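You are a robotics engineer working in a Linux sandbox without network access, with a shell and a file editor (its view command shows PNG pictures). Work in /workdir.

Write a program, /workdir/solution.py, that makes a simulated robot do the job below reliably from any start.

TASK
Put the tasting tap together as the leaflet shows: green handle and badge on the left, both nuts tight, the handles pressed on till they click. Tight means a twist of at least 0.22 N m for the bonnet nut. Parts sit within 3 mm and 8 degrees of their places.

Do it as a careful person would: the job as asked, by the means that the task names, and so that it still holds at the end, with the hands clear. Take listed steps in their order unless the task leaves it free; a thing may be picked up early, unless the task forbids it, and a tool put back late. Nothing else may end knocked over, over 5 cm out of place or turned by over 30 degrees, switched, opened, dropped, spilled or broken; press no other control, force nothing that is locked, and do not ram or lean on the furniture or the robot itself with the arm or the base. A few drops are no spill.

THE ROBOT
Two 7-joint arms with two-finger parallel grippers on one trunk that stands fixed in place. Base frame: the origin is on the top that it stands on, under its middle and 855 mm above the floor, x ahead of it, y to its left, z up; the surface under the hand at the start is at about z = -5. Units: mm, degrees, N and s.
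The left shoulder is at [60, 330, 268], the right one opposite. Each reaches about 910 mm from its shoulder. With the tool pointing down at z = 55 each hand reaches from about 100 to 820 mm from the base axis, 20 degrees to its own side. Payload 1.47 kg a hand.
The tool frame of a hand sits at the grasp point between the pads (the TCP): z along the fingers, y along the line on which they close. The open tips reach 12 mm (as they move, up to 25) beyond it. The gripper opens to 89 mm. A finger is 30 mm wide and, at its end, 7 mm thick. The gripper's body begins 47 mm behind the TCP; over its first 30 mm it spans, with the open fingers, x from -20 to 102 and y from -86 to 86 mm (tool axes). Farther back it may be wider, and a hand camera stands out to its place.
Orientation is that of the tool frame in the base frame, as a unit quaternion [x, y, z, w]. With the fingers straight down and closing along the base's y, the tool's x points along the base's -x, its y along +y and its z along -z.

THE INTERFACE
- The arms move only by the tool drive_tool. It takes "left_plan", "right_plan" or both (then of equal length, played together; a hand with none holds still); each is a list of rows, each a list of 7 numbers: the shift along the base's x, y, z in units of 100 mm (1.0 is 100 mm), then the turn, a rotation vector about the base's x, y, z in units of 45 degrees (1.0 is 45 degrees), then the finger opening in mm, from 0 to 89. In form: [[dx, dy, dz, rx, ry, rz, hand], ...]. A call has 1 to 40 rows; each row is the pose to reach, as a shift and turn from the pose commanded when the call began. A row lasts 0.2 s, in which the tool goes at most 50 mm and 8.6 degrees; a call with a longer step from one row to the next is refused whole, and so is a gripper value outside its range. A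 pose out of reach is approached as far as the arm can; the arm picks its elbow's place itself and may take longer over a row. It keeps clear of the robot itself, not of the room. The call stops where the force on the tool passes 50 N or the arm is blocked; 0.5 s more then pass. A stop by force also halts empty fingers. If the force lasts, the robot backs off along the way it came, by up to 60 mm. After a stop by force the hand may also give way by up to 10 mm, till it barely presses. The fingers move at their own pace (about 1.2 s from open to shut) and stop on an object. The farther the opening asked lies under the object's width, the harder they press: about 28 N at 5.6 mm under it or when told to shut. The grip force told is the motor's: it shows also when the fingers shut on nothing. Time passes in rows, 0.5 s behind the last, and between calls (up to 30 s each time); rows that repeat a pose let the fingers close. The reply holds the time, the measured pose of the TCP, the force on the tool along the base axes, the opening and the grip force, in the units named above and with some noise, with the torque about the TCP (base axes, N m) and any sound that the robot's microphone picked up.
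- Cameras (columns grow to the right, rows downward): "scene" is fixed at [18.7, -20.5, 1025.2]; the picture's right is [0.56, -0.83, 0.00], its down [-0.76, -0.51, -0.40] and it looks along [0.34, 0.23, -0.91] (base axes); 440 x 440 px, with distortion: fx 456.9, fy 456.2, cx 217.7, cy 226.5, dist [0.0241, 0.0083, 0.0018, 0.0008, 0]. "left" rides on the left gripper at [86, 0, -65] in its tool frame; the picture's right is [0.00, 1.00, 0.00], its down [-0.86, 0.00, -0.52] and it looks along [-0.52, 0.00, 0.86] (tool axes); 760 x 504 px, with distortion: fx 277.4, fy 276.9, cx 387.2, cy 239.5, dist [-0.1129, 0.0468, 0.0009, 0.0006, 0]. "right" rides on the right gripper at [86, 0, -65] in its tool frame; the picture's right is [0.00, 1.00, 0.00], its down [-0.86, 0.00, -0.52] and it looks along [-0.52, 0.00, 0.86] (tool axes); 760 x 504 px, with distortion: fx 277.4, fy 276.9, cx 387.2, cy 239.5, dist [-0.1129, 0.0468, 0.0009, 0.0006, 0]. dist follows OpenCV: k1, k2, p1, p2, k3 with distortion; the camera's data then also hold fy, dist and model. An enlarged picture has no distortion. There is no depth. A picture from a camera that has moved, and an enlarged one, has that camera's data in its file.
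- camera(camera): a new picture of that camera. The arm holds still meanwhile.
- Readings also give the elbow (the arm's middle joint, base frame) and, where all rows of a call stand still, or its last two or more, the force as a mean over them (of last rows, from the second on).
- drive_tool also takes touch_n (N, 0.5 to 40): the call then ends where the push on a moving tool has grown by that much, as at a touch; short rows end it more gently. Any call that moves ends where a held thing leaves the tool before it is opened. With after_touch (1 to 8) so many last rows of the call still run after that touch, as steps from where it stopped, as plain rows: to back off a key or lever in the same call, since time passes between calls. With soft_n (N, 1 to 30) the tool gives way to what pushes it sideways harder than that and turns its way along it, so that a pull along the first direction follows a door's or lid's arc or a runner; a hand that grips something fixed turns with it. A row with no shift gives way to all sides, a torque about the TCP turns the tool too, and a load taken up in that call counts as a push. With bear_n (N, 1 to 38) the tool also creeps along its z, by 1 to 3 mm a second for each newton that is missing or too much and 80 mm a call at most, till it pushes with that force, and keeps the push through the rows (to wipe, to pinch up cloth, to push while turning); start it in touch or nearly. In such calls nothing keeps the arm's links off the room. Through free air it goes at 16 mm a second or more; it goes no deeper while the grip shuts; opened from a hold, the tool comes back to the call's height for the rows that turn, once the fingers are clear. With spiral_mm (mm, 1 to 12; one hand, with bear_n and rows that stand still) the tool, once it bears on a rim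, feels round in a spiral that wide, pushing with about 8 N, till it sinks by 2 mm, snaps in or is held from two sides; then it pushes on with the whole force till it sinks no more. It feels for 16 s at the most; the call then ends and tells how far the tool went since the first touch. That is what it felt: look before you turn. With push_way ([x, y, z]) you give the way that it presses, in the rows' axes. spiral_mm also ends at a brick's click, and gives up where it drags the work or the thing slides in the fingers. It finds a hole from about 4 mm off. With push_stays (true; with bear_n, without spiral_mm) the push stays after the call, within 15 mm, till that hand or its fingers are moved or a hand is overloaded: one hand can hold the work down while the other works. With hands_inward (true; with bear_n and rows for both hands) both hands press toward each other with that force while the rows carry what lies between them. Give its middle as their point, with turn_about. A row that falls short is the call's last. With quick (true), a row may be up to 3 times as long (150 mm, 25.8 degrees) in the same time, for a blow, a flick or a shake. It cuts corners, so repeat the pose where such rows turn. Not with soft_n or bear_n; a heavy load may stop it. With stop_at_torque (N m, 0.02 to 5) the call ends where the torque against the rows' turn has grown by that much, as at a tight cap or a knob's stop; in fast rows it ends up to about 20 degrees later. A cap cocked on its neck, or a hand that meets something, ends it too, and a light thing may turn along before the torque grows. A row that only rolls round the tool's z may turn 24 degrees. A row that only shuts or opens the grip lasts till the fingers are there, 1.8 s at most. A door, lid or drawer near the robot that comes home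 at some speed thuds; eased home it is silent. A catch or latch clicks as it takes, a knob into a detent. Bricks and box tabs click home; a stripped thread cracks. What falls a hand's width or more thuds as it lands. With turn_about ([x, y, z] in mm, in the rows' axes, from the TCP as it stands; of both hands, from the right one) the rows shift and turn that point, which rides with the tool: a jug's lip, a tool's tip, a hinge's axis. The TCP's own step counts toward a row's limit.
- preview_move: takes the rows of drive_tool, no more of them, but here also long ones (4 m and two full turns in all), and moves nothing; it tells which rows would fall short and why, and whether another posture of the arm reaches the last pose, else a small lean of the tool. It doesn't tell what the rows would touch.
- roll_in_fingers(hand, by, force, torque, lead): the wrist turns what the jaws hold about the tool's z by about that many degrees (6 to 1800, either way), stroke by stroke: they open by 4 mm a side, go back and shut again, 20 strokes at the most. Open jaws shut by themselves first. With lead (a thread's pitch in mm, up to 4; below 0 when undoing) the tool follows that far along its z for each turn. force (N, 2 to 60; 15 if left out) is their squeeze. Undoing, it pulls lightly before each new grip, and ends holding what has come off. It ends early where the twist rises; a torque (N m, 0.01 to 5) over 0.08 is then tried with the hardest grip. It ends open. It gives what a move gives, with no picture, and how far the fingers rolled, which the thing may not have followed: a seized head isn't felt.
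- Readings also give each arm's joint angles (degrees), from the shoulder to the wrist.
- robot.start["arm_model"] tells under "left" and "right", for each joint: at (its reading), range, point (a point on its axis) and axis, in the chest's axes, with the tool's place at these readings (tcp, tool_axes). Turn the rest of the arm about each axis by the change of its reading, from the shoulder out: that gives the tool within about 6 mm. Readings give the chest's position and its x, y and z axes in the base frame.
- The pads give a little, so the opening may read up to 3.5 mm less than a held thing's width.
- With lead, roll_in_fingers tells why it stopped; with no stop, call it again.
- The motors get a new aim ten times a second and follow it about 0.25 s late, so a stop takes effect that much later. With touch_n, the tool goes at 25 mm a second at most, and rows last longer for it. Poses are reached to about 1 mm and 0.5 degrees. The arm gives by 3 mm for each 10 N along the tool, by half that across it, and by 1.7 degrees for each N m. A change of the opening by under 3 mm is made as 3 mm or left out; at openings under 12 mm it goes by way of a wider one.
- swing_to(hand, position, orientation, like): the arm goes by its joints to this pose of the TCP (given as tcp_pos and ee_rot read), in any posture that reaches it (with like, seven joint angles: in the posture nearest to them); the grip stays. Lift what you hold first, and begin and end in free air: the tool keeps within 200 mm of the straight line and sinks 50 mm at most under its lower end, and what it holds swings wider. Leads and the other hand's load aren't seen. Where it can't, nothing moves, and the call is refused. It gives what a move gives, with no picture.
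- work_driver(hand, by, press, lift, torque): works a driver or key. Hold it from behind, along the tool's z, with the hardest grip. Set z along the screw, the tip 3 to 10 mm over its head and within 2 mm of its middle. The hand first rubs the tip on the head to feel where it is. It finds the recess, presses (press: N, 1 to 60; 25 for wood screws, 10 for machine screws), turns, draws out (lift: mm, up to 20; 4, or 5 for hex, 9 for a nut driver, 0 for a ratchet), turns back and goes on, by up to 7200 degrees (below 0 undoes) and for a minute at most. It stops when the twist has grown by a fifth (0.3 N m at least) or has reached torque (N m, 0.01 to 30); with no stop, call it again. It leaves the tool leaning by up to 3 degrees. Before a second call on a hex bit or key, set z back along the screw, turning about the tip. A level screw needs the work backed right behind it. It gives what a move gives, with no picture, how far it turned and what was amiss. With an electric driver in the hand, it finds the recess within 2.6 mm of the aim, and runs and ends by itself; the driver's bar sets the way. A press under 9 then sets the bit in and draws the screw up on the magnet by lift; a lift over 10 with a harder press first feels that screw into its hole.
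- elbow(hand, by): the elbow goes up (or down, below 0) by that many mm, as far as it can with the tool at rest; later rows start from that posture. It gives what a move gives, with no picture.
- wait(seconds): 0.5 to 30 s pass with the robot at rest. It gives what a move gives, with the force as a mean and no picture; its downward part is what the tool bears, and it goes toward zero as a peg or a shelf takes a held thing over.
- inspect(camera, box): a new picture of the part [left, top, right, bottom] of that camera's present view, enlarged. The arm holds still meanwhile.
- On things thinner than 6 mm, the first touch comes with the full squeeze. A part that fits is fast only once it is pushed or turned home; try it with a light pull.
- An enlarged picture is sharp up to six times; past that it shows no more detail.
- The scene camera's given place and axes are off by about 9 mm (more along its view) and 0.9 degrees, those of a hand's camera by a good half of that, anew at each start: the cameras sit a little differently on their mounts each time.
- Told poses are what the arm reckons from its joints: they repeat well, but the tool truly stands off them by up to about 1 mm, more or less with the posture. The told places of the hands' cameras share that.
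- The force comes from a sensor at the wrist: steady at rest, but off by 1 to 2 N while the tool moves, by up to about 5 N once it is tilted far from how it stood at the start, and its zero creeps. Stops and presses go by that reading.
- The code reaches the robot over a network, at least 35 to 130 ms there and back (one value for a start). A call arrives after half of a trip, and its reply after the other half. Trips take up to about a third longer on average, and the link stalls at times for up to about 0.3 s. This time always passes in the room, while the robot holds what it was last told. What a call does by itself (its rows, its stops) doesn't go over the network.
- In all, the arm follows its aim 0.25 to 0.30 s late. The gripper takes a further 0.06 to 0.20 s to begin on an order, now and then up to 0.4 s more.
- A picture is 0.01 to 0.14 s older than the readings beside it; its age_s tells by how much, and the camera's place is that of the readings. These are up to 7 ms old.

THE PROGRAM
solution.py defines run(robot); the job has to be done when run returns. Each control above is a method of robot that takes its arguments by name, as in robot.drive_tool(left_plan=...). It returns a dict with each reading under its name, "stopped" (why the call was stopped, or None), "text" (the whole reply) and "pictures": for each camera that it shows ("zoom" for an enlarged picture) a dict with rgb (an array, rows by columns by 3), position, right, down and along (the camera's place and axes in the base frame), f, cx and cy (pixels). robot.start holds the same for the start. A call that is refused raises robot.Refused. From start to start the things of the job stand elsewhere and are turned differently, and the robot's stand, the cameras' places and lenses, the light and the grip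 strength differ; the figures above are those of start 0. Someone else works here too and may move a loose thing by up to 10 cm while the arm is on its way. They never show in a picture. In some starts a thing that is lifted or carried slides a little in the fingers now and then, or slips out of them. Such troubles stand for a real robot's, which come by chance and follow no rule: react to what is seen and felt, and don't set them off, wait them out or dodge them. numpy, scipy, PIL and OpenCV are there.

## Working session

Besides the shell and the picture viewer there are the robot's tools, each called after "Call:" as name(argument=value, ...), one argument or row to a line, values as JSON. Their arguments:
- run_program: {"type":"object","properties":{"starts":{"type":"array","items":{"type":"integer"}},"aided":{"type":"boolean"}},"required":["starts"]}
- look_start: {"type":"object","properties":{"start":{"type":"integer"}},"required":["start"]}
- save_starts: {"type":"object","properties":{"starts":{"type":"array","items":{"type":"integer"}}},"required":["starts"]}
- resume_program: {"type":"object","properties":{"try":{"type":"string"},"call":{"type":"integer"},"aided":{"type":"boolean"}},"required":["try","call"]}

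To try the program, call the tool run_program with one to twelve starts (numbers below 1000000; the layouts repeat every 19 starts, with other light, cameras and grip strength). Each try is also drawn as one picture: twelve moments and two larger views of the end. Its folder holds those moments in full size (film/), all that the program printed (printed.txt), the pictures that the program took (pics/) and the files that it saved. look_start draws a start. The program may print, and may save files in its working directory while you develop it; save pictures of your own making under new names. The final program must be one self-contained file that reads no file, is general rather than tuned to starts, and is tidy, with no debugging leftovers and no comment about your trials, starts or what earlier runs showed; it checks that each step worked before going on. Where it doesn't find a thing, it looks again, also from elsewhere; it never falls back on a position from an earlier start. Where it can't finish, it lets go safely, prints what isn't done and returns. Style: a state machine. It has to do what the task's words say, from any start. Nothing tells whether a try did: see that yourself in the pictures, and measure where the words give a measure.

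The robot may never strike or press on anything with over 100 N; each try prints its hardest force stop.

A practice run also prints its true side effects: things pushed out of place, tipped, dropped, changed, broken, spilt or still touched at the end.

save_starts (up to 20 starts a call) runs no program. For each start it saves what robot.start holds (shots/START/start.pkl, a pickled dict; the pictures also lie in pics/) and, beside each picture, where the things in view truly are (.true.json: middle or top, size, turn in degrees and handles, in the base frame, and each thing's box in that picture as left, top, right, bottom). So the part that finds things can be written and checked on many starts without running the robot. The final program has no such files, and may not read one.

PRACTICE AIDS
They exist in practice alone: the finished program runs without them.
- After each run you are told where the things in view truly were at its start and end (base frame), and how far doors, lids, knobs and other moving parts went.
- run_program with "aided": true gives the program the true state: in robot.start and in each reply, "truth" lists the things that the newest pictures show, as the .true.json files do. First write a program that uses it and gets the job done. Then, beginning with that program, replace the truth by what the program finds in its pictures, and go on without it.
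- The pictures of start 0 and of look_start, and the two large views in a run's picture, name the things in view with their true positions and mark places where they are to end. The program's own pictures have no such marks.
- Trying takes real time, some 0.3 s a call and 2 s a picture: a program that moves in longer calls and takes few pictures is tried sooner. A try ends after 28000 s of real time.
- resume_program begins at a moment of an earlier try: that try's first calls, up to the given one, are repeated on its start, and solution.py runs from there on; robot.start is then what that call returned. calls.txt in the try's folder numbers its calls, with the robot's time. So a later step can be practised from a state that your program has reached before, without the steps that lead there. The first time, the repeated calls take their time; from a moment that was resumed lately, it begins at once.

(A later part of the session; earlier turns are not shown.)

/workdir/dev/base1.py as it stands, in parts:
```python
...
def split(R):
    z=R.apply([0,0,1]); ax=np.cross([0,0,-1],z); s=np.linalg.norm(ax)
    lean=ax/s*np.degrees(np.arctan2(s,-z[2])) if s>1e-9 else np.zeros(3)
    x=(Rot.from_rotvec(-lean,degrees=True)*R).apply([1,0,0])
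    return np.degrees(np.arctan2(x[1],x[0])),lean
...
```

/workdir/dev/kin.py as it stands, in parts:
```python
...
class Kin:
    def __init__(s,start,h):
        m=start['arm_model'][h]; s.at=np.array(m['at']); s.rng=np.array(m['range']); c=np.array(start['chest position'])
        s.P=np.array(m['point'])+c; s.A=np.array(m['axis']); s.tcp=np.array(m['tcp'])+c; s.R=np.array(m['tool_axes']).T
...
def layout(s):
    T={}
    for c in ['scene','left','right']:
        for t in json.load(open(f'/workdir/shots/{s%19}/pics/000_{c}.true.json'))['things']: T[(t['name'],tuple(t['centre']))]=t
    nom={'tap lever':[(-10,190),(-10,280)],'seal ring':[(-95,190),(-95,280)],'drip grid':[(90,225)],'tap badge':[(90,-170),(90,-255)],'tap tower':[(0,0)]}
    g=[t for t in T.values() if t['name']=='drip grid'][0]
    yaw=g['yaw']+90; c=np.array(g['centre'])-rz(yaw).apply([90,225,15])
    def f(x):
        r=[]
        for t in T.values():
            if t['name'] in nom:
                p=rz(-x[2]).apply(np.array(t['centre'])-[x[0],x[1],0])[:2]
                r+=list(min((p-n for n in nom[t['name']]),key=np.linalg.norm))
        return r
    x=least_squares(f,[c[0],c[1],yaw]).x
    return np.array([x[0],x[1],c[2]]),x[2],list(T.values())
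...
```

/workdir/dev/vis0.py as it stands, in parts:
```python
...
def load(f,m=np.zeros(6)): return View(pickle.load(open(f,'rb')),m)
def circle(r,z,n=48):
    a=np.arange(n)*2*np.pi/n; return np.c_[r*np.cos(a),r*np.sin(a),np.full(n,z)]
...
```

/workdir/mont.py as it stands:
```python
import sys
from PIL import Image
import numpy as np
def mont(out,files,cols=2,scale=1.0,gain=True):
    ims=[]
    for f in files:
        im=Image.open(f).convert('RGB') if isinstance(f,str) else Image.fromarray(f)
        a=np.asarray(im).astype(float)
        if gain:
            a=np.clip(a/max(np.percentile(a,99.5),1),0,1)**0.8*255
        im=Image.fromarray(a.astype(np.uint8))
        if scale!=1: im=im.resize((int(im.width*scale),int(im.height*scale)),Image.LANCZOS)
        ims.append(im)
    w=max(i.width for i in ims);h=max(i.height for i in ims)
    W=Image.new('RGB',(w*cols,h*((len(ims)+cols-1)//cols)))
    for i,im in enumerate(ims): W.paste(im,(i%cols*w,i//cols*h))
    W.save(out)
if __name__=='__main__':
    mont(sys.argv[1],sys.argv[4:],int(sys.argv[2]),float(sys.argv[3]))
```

```bash
mkdir -p /workdir/src && cd /workdir/src && cat > p0_geom.py <<'E'
"""Assembles the tasting tap: drip grid, levers, seal rings, bonnet nuts, badges, handles.

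Parts are found by their colour and measured by fitting their outlines to enlarged pictures of the
hand cameras. Grasps and arm postures are chosen with a model of the arms and of the work place.
Poses are 4 x 4 matrices in the base frame; units are mm, degrees and newtons.
"""
from dataclasses import dataclass, field
from enum import Enum, auto
from itertools import product

import cv2
import numpy as np
from scipy.optimize import least_squares
from scipy.spatial.transform import Rotation

# ---------------------------------------------------------------- geometry

EYE = np.eye(4)
UP = np.array([0.0, 0.0, 1.0])


def twist(v):
    """Pose(s) from a shift and a rotation vector."""
    v = np.asarray(v, float)
    m = np.tile(EYE, v.shape[:-1] + (1, 1))
    turns = Rotation.from_rotvec(v[..., 3:].reshape(-1, 3), degrees=True)
    m[..., :3, :3] = turns.as_matrix().reshape(v.shape[:-1] + (3, 3))
    m[..., :3, 3] = v[..., :3]
    return m


def shift(x=0.0, y=0.0, z=0.0):
    return twist([x, y, z, 0, 0, 0])


def turn(x=0.0, y=0.0, z=0.0):
    return twist([0, 0, 0, x, y, z])


def inv(m):
    return np.linalg.inv(m)


def place(m):
    return m[..., :3, 3]


def apply(m, points):
    return np.asarray(points, float) @ np.swapaxes(m[..., :3, :3], -1, -2) + m[..., None, :3, 3]


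def along(m, z):
    """The point at height z on a pose's own axis."""
    return place(m) + z * m[..., :3, 2]


def unit(v):
    return v / np.maximum(np.linalg.norm(v, axis=-1, keepdims=True), 1e-9)


def wrap(degrees):
    return (degrees + 180) % 360 - 180


def heading(v):
    return np.degrees(np.arctan2(v[..., 1], v[..., 0]))


def angle(a, b):
    return np.degrees(np.arccos(np.clip(np.sum(a * b, -1), -1, 1)))


def step_between(a, b):
    """Shift and rotation vector, in the base's axes, that lead from pose a to pose b."""
    return np.r_[place(b) - place(a), Rotation.from_matrix(b[:3, :3] @ a[:3, :3].T).as_rotvec(degrees=True)]


def stepped(m, step):
    out = turn(*step[3:]) @ m
    out[:3, 3] = place(m) + step[:3]
    return out


def spread(a, b, spacing, least=2):
    """Evenly spaced points from a to b."""
    return np.linspace(a, b, max(least, int(np.linalg.norm(np.subtract(b, a)) / spacing) + 2))


class Lathe:
    """A turned body: its outline as (radius, z) pairs, its sharp rims and the radius of its bore."""

    def __init__(self, outline, rims, bore=0.0, at=EYE):
        self.outline, self.rims, self.bore, self.at = np.array(outline, float), rims, bore, at

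    def edges(self, eye):
        """Points on the rims and on the silhouette seen from eye, and the edges' directions there."""
        eye = apply(inv(self.at), [eye])[0]
        points, ways = [], []
        for r, z in self.rims:
            a = np.linspace(0, 2 * np.pi, int(24 + 2 * r), endpoint=False)
            points.append(np.c_[r * np.cos(a), r * np.sin(a), np.full_like(a, z)])
            ways.append(np.c_[-np.sin(a), np.cos(a), 0 * a])
        for (r0, z0), (r1, z1) in zip(self.outline, self.outline[1:]):
            cos = (r0 + (r1 - r0) / (z1 - z0) * (eye[2] - z0)) / max(np.hypot(*eye[:2]), 1e-6)
            for side in (-1, 1) if abs(cos) < 0.95 else ():
                a = np.arctan2(eye[1], eye[0]) + side * np.arccos(cos)
                ends = np.array([[r * np.cos(a), r * np.sin(a), z] for r, z in ((r0, z0), (r1, z1))])
                points.append(spread(*ends, 2.5, 10 if z1 - z0 > 5 else 4)[1:-1])
                ways.append(np.tile(unit(ends[1] - ends[0]), (len(points[-1]), 1)))
        return apply(self.at, np.concatenate(points)), np.concatenate(ways) @ self.at[:3, :3].T

    def hides(self, points, eye):
        points, eye = apply(inv(self.at), points), apply(inv(self.at), [eye])
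        p = points[:, None] + unit(eye - points)[:, None] * np.geomspace(0.4, 90, 30)[:, None]
        r = np.hypot(p[..., 0], p[..., 1])
        outer = np.interp(p[..., 2], self.outline[:, 1], self.outline[:, 0], left=0, right=0)
        return ((r < outer - 0.1) & (r > self.bore - 0.1)).any(1)


class Block:
    """A box between two corners."""

    def __init__(self, low, high):
        self.low, self.high = np.minimum(low, high).astype(float), np.maximum(low, high).astype(float)

    def sides(self):
        corners = list(product(*zip(self.low, self.high)))
        return sorted({(a, b) for a in corners for b in corners if a < b and sum(np.not_equal(a, b)) == 1})

    def edges(self, eye):
        rows = [spread(a, b, 6, 8)[1:-1] for a, b in self.sides()]
        return np.concatenate(rows), np.concatenate([np.tile(unit(r[1] - r[0]), (len(r), 1)) for r in rows])

    def hides(self, points, eye):
        way = unit(eye - points) + 1e-9
        a, b = (self.low - points) / way, (self.high - points) / way
        return np.maximum(a, b).min(1) > np.maximum(np.minimum(a, b).max(1), 0) + 0.2

    def dots(self, spacing):
        return np.unique(np.concatenate([spread(a, b, spacing) for a, b in self.sides()]), axis=0)


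def fingertip(width):
    """How far the finger tips reach beyond the TCP at an opening."""
    return np.sqrt(55 ** 2 - ((width - 18) / 2) ** 2) - 30


def fingers(width):
    """Pads, finger backs and knuckles in the tool frame."""
    tip, y = fingertip(width), width / 2
    knuckle = np.interp(width, [0, 30, 89], [55, 70, 86])
    return [Block((-x, side * y0, z0), (x, side * y1, z1)) for side in (-1, 1) for x, y0, y1, z0, z1 in (
        (15, y, y + 7, tip - 10, tip), (15, y, y + 14, tip - 42, tip - 10),
        (18, y + 6, y + 30, tip - 60, tip - 36), (18, y + 20, knuckle, -85, tip - 55))]


E
cat > p2_vision.py <<'E'
# ---------------------------------------------------------------- vision

def ramp(x, low, high):
    return np.clip((x - low) / (high - low), 0, 1)


def tint(rgb, colour):
    """How much each pixel looks like the named colour, from 0 to 1."""
    log = np.log(cv2.GaussianBlur(rgb, (0, 0), 0.8) + 4)
    red, blue = log[..., 0] - log[..., 1], log[..., 2] - log[..., 1]
    board = ramp(blue - red, 0.3, 0.4) * ramp(blue, 0.05, 0.12)
    if colour == "blue":
        return board
    if colour == "red":
        return ramp(red, 0.45, 0.6) * ramp(blue, -0.6, -0.45)
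    if colour == "brass":
        return ramp(blue, -0.55, -0.7) * ramp(red, -0.1, 0.02) * ramp(red, 0.55, 0.45)
    if colour == "wood":
        return ramp(blue, -0.12, -0.2) * ramp(blue, -0.7, -0.55) * ramp(red, 0.06, 0.14) * ramp(red, 0.55, 0.45)
    if colour == "green":
        return ramp(red, -0.25, -0.4) * ramp(blue, -0.1, -0.2)
    grey = ramp(np.hypot(red, blue), 0.3, 0.2)
    lightness = log[..., 1] - np.median(log[..., 1][board > 0.5] if board.mean() > 0.05 else log[..., 1] - 0.6)
    if colour == "white":
        return grey * ramp(lightness, 0.3, 0.6)
    if colour == "black":
        return grey * ramp(lightness, 0.5, 0.25)
    return grey


class View:
    """A picture, the pose of its camera and the hand that took it."""

    def __init__(self, picture, mount=EYE, tool=None, width=0.0):
        self.picture, self.tool, self.width = picture, tool, width
        self.rgb = np.asarray(picture["rgb"], np.float32)
        self.size = np.array(self.rgb.shape[1::-1])
        self.told = EYE.copy()
        self.told[:3] = np.transpose([picture[k] for k in ("right", "down", "along", "position")])
        self.pose = self.told @ mount
        self.eye = place(self.pose)

    def project(self, points):
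        pic = self.picture
        p = (np.asarray(points, float) - self.eye) @ self.pose[:3, :3]
        x, y = (np.clip(p[..., i] / np.maximum(p[..., 2], 1), -3, 3) for i in (0, 1))
        if pic.get("dist") is not None:
            k1, k2, p1, p2 = pic["dist"][:4]
            r = x * x + y * y
            g = 1 + k1 * r + k2 * r * r
            x, y = x * g + 2 * p1 * x * y + p2 * (r + 2 * x * x), y * g + p1 * (r + 2 * y * y) + 2 * p2 * x * y
        return np.stack([pic["cx"] + pic["f"] * x, pic["cy"] + pic.get("fy", pic["f"]) * y], -1)

    def shows(self, points):
        """Which points lie in the picture and not behind the hand."""
        uv = self.project(points)
        seen = ((uv > 2) & (uv < self.size - 3)).all(-1)
        if self.tool is not None:
            points, eye = apply(inv(self.tool), points), apply(inv(self.tool), [self.eye])
            for block in fingers(self.width - 1) + [PALM]:
                seen &= ~block.hides(points, eye)
        return seen

    def sample(self, image, uv):
        uv = uv.astype(np.float32)
        return cv2.remap(image, uv[..., 0], uv[..., 1], cv2.INTER_LINEAR, borderMode=cv2.BORDER_REPLICATE)

    def from_above(self, frame, low, high, z, pitch=1.0):
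        """The picture laid on a level plane of frame: colours, what is seen, and the plane's points."""
        x, y = np.meshgrid(np.arange(low[0], high[0], pitch), np.arange(low[1], high[1], pitch))
        points = apply(frame, np.c_[x.ravel(), y.ravel(), np.full(x.size, z)])
        seen = self.shows(points).reshape(x.shape)
        points = points.reshape(x.shape + (3,))
        return self.sample(self.rgb, self.project(points)), seen, points


@dataclass
class Fit:
    pose: np.ndarray
    edges: float
    colour: float

    @property
    def good(self):
        return self.edges > 0.5 and self.colour > 0.45

    @property
    def score(self):
        return self.edges + 0.5 * self.colour


class Fitter:
    """Fits a shape to a view. The shape may move from a guess by sigma, along and about the axes of pivot."""

    def __init__(self, view, shape, guess, sigma, pivot=None):
        self.view, self.shape, self.sigma = view, shape, np.array(sigma, float)
        self.pivot = shift(*along(guess, shape.middle)) if pivot is None else pivot
        self.rest = inv(self.pivot) @ guess
        self.scale = view.picture["f"] / np.linalg.norm(along(guess, shape.middle) - view.eye)
        self.grain = max(1.2, 0.3 * self.scale)
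        self.small = cv2.resize(view.rgb, None, fx=1 / self.grain, fy=1 / self.grain, interpolation=cv2.INTER_AREA)
        self.tint = tint(self.small, shape.colour)
        self.smooth = np.sqrt(cv2.GaussianBlur(view.rgb, (0, 0), 0.45 * self.grain) + 4)

    def pose(self, x):
        return self.pivot @ twist(x * self.sigma) @ self.rest

    def pixels(self, x, points):
        return self.view.project(apply(self.pose(x), points))

    def outline(self, x):
        """The shape's visible edge points, their pixels, their normals and how x moves them along those."""
        pose = self.pose(x)
        eye = apply(inv(pose), [self.view.eye])[0]
        points, ways = map(np.concatenate, zip(*(body.edges(eye) for body in self.shape.bodies)))
        seen = self.view.shows(apply(pose, points))
        for body in self.shape.bodies:
            seen &= ~body.hides(points, eye)
        points, ways = points[seen], ways[seen]
        uv = self.pixels(x, points)
        normals = unit(self.pixels(x, points + 0.1 * ways) - uv)[:, ::-1] * [1, -1]
        slopes = ((self.pixels(x + 0.01 * np.eye(6), points) - uv) * normals).sum(-1).T / 0.01
        return points, uv, normals, slopes

    def edge_maps(self):
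        """Strength of the picture's edges in eight directions."""
        image = np.sqrt(cv2.GaussianBlur(self.small, (0, 0), 0.6) + 4)
        gx, gy = cv2.Sobel(image, -1, 1, 0), cv2.Sobel(image, -1, 0, 1)
        xx, xy, yy = (gx * gx).sum(2), (gx * gy).sum(2), (gy * gy).sum(2)
        size = np.sqrt(xx + yy) + 1e-6
        ridge = np.maximum(size - 0.8 * cv2.GaussianBlur(size, (0, 0), 2.5), 0)
        strength = ridge ** 2 / (ridge ** 2 + (2 * np.median(size) + 0.3) ** 2)
        return [(strength * ((xx * c * c + 2 * xy * c * s + yy * s * s) / size ** 2) ** 4).astype(np.float32)
                for c, s in ((np.cos(a), np.sin(a)) for a in np.arange(8) * np.pi / 8)]

    def cells(self, x, points):
        uv = np.clip((self.pixels(x, points) + 0.5) / self.grain, 0, np.subtract(self.tint.shape[::-1], 1)).astype(int)
        return uv[..., 1], uv[..., 0]

    def search(self):
        """Coarse to fine random search for the pose whose edges and colour agree best with the picture."""
        rng = np.random.default_rng(0)
        maps, core = self.edge_maps(), self.shape.core
        core = core[self.view.shows(apply(self.pose(np.zeros(6)), core))]
        best, tries = np.zeros(6), rng.normal(size=(3000, 6)) * rng.uniform(0.3, 1.6, (3000, 1))
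        for blur in (5, 3, 2, 1, 1):
            points, _, normals, slopes = self.outline(best)
            if len(points) < 20:
                break
            soft = np.array([cv2.GaussianBlur(cv2.dilate(m, np.ones((blur | 1,) * 2)), (0, 0), 0.7 * blur) for m in maps])
            some = rng.permutation(len(points))[:160]
            directions = np.rint(heading(normals[some]) / 22.5).astype(int) % 8
            score = soft[(directions, *self.cells(tries, points[some]))].mean(1) - 0.004 * (tries ** 2).sum(1)
            score += 0.25 * self.tint[self.cells(tries, core)].sum(1) / max(len(core), 1)
            parents = tries[np.argsort(-score)[:50]]
            best = parents[0]
            stiffness = slopes.T @ slopes / (len(points) * (0.35 * blur * self.grain) ** 2) + 4 * np.eye(6)
            jitter = rng.multivariate_normal(np.zeros(6), inv(stiffness), 1000)
            tries = np.r_[parents, np.repeat(parents, 20, 0) + jitter]
        return best

    def nearest_edges(self, uv, normals, reach):
        """Offsets along the normals to the picture's edges, and how clear these are."""
        t = np.arange(-int(reach) - 2, int(reach) + 3)
        lines = uv[:, None] + normals[:, None] * t[:, None]
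        across = normals[:, None, ::-1] * [1, -1] * self.grain
        profile = sum(self.view.sample(self.smooth, lines + k * across) for k in (-1, 0, 1)) / 3
        slope = np.linalg.norm(profile[:, 2:] - profile[:, :-2], axis=2)
        left, mid, right = slope[:, :-2], slope[:, 1:-1], slope[:, 2:]
        clear = mid ** 2 / (mid ** 2 + 0.12 ** 2) * (mid >= left) * (mid >= right)
        pick = np.arange(len(uv)), (clear * mid ** 0.3 * np.exp(-(t[2:-2] / reach) ** 2)).argmax(1)
        fine = 0.5 * (left - right) / np.minimum(left - 2 * mid + right, -1e-6)
        return t[2:-2][pick[1]] + np.clip(fine[pick], -1, 1), clear[pick]

    def fit(self):
        x = self.search()
        for reach in (3, 2.5, 2, 2, 2, 2):
            points, uv, normals, slopes = self.outline(x)
            if len(points) < 20:
                return Fit(self.pose(x), 0.0, 0.0)
            offsets, clear = self.nearest_edges(uv, normals, reach * self.grain)
            agree = clear / (1 + (offsets / self.grain) ** 4)
            weighted = slopes.T * agree / (0.8 * self.grain) ** 2
            x = x + np.linalg.solve(weighted @ slopes + np.eye(6), weighted @ offsets - x)
        core = self.shape.core[self.view.shows(apply(self.pose(x), self.shape.core))]
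        return Fit(self.pose(x), agree.mean(), self.tint[self.cells(x, core)].sum() / max(len(core), 1))


E
cat > p1_kit.py <<'E'
# ---------------------------------------------------------------- the kit

PALM = Block((-20, -53, -165), (26, 53, -47))


@dataclass(eq=False)
class Shape:
    """What a thing looks like. Its frame has its foot at the origin and z along its axis."""
    colour: str
    bodies: list
    core: np.ndarray
    height: float
    radius: float

    @property
    def middle(self):
        return self.height / 2


def hoops(*circles):
    a = np.arange(8) * np.pi / 4
    return np.concatenate([np.c_[r * np.cos(a), r * np.sin(a), np.full(8, z)] for r, z in circles])


def handle_shape(colour):
    body = Lathe([(8.5, 0), (8.5, 18), (13.3, 72), (12.5, 79), (9, 84)], [(8.5, 0), (8.5, 18), (9, 84)])
    return Shape(colour, [body], hoops((7, 24), (8, 40), (10, 56), (11.5, 72), (8, 82)), 84, 13.5)


def badge_shape(colour):
    face = shift(z=40.5) @ turn(y=90)
    disc = Lathe([(23.5, -4), (23.5, 4)], [(23.3, -4), (23.3, 4)], at=face)
    return Shape(colour, [disc, Block((-2.5, -8, 0), (2.5, 8, 19))], apply(face, hoops((21.5, -2), (19, 2))), 64, 23.5)


COLLAR = Shape("brass", [Lathe([(11, 0), (11, 16)], [(11, 16), (8.25, 16)], 8.4)], hoops((9.6, 16), (9.6, 12)), 16, 11)
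SLOT = Shape("steel", [Block((-7.15, -12.2, 0), (7.15, 12.2, 14))], hoops((5, 14)), 14, 14)
GRID = Shape("black", [Block((-37, y - 3, 10), (37, y + 3, 10)) for y in np.linspace(-80.5, 80.5, 15)]
             + [Block((-15, -4, 10), (15, 4, 30))],
             np.array(list(product((-32, 0, 32), np.linspace(-80.5, 80.5, 15), [10]))), 30, 92)
LEVER = Shape("steel", [Lathe([(6.5, 0), (6.5, 30), (4, 32.5), (4, 73), (2.8, 75)], [(6.5, 0), (6.5, 30), (4, 32.5), (2.8, 75)])],
              hoops((5.3, 31), (2, 45), (2, 60), (2, 75)), 75, 6.5)
RING = Shape("red", [Lathe([(10, 0), (10, 6)], [(10, 0), (10, 6), (5.6, 6)], 5.8)], hoops((8.5, 6), (7, 6), (8.5, 2)), 6, 10)
NUT = Shape("brass", [Lathe([(17.3, 0), (17.3, 20)], [(17.3, 0), (17.3, 20), (4.6, 20)], 4.8)], hoops((15, 20), (8, 20), (15, 8)), 20, 17.5)
HANDLES = {colour: handle_shape(colour) for colour in ("green", "white")}
BADGES = {colour: badge_shape(colour) for colour in ("green", "white")}


E
cat > ../dev/vt.py <<'E'
import sys,pickle,glob; sys.path[:0]=['/workdir/dev','/workdir']
from mont import mont
from kin import layout
for f in sorted(glob.glob('/workdir/src/p*.py')): exec(compile(open(f).read(),f,'exec'))
np.set_printoptions(precision=2,suppress=True,linewidth=200)
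def tower(s):
    T,yaw,_=layout(s); return shift(*T)@turn(z=yaw)
CAM=EYE.copy(); CAM[:3]=np.array([[0,1,0],[-.8557,0,-.5174],[-.5174,0,.8557],[86,0,-65]]).T
def oldview(run,n,w=89,m=np.zeros(6)):
    wide=View(pickle.load(open(f'/workdir/runs/{run}/{n[:-1] if n[-1]=="z" else n.split("_")[0]}.pkl','rb')))
    return View(pickle.load(open(f'/workdir/runs/{run}/{n}.pkl','rb')),twist(m),wide.told@inv(CAM),w)
def draw(v,items,size=380,text=''):
    im=(np.clip(v.rgb/np.percentile(v.rgb,99.5),0,1)**.7*255).astype(np.uint8); U=[]; D=[]
    for sh,pose in items:
        F=Fitter(v,sh,pose,np.ones(6)); P,uv,n,_=F.outline(np.zeros(6))
        if len(P)==0: U.append(v.project([place(pose)])); continue
        off,cl=F.nearest_edges(uv,n,2*F.grain); U.append(uv); D+=list(zip(uv,cl/(1+(off/F.grain)**4)))
    U=np.concatenate(U); c=(U.min(0)+U.max(0))/2; r=max((U.max(0)-U.min(0)).max()*.62,40); k=size/2/r
    M=np.array([[-k,0,size/2+k*c[0]],[0,-k,size/2+k*c[1]]]); im=cv2.warpAffine(im,M,(size,size),flags=cv2.INTER_CUBIC if k>1 else cv2.INTER_AREA)
    for u,a in D: cv2.circle(im,tuple(np.rint((M@np.r_[u,1])*16).astype(int).tolist()),16,(0,255,255) if a>.5 else (255,0,255),-1,cv2.LINE_AA,4)
    cv2.putText(im,text,(3,14),0,.45,(255,255,0),1,cv2.LINE_AA)
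    return im
E
cat > /tmp/t.py <<'E'
exec(open('/workdir/dev/vt.py').read())
import time
T=tower(13); G=HANDLES['green']; Bg=BADGES['green']; ims=[]
A='009_start13';Bn='010_start13'
for run,n,w,sh,p in ((A,'l0z',45,LEVER,(-10,190,0)),(A,'l1z',8,LEVER,77),(A,'l2z',8,LEVER,77),(A,'l3z',45,COLLAR,(-30,57.5,176)),(A,'r0z',45,RING,(-95,190,12)),(A,'r1z',19,RING,25.5),(A,'r2z',19,RING,25.5),(A,'n0z',70,NUT,None),(A,'n1z',35,NUT,28),(A,'n2z',35,NUT,28),(Bn,'b0z',40,Bg,(90,-255,0)),(Bn,'b1z',8,Bg,62),(Bn,'b2z',8,Bg,62),(Bn,'b3z',30,Bg,(59,26.5,190)),(Bn,'h0z',60,G,(-10,-255,0)),(Bn,'h1z',26.4,G,75),(Bn,'h2z',26.4,G,75),(Bn,'h3z',45,G,(-30,58,217))):
    v=oldview(run,n,w)
    if p is None: g=shift(*place(v.tool)[:2],2)
    elif np.isscalar(p): g=T.copy(); g[:3,3]=place(v.tool)-UP*p
    else: g=T@shift(*p)
    t=time.time(); f=Fitter(v,sh,g,[4,4,4,1,1,1]).fit(); e=step_between(g,f.pose)
    print(n,e,round(f.edges,2),round(f.colour,2),round(time.time()-t,2)); ims.append(draw(v,[(sh,f.pose)],310,n))
T=tower(0)
for n in('a_grid','b_grid'):
    v=oldview('004_start0',n); g=T@shift(90,225,0); f=Fitter(v,GRID,g,[4,4,4,1,1,1]).fit(); print(n,step_between(g,f.pose),f.edges,f.colour); ims.append(draw(v,[(GRID,f.pose)],310,n))
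mont('/tmp/m1.png',ims,5,1,False)
E
python /tmp/t.py
```

```text
l0z [-0.75 -2.8  -9.72  1.5  -0.31  0.  ] 0.83 0.94 0.13
l1z [-1.59 -2.54 -8.66  1.96 -0.62  0.  ] 0.81 0.99 0.08
l2z [-1.81 -4.15 -8.54 -1.08  0.14 -0.  ] 0.91 1.0 0.07
l3z [-0.62 -1.96 -7.27 -0.12  0.18  0.  ] 0.86 0.88 0.08
r0z [-0.77 -3.51 -8.4   0.75  0.28  0.  ] 0.85 1.0 0.08
r1z [-1.88 -4.12 -8.66  0.32 -1.58  0.  ] 0.91 0.67 0.07
r2z [-1.97 -4.05 -8.65  0.21 -1.52  0.  ] 0.92 0.7 0.07
n0z [ 2.35  3.56 -5.97 -0.51  0.38 -0.  ] 0.91 0.92 0.09
n1z [ 2.2   4.   -5.68 -0.56  0.17 -0.  ] 0.96 1.0 0.08
n2z [ 1.94  3.93 -6.17 -0.42  0.78 -0.  ] 0.95 1.0 0.08
b0z [-5.14  0.65 -5.91 -0.03 -0.12  0.17] 0.91 1.0 0.08
b1z [-4.12  2.92 -9.45 -0.18 -0.5   1.62] 0.92 0.91 0.08
b2z [-3.96  0.99 -6.94  0.39 -1.    1.7 ] 0.79 0.92 0.08
b3z [-4.02  1.16 -6.83 -0.08 -0.28  0.39] 0.99 0.99 0.07
h0z [-0.14  5.82  1.45 -0.82 -0.25 -0.  ] 0.81 0.98 0.12
h1z [ 1.01  4.42 -5.29 -0.27  0.46 -0.  ] 0.85 0.97 0.12
h2z [ 1.04  4.54 -5.4  -0.2   0.34 -0.  ] 0.88 0.97 0.12
h3z [ 0.8   5.18 -3.53 -0.25 -0.26 -0.  ] 0.75 0.95 0.11
a_grid [-2.19  1.74  1.18  0.29  0.06 -0.25] 0.831358978057676 1.0
b_grid [-2.08  1.12  1.62  0.1   0.37 -0.33] 0.7963976740971035 1.0
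```

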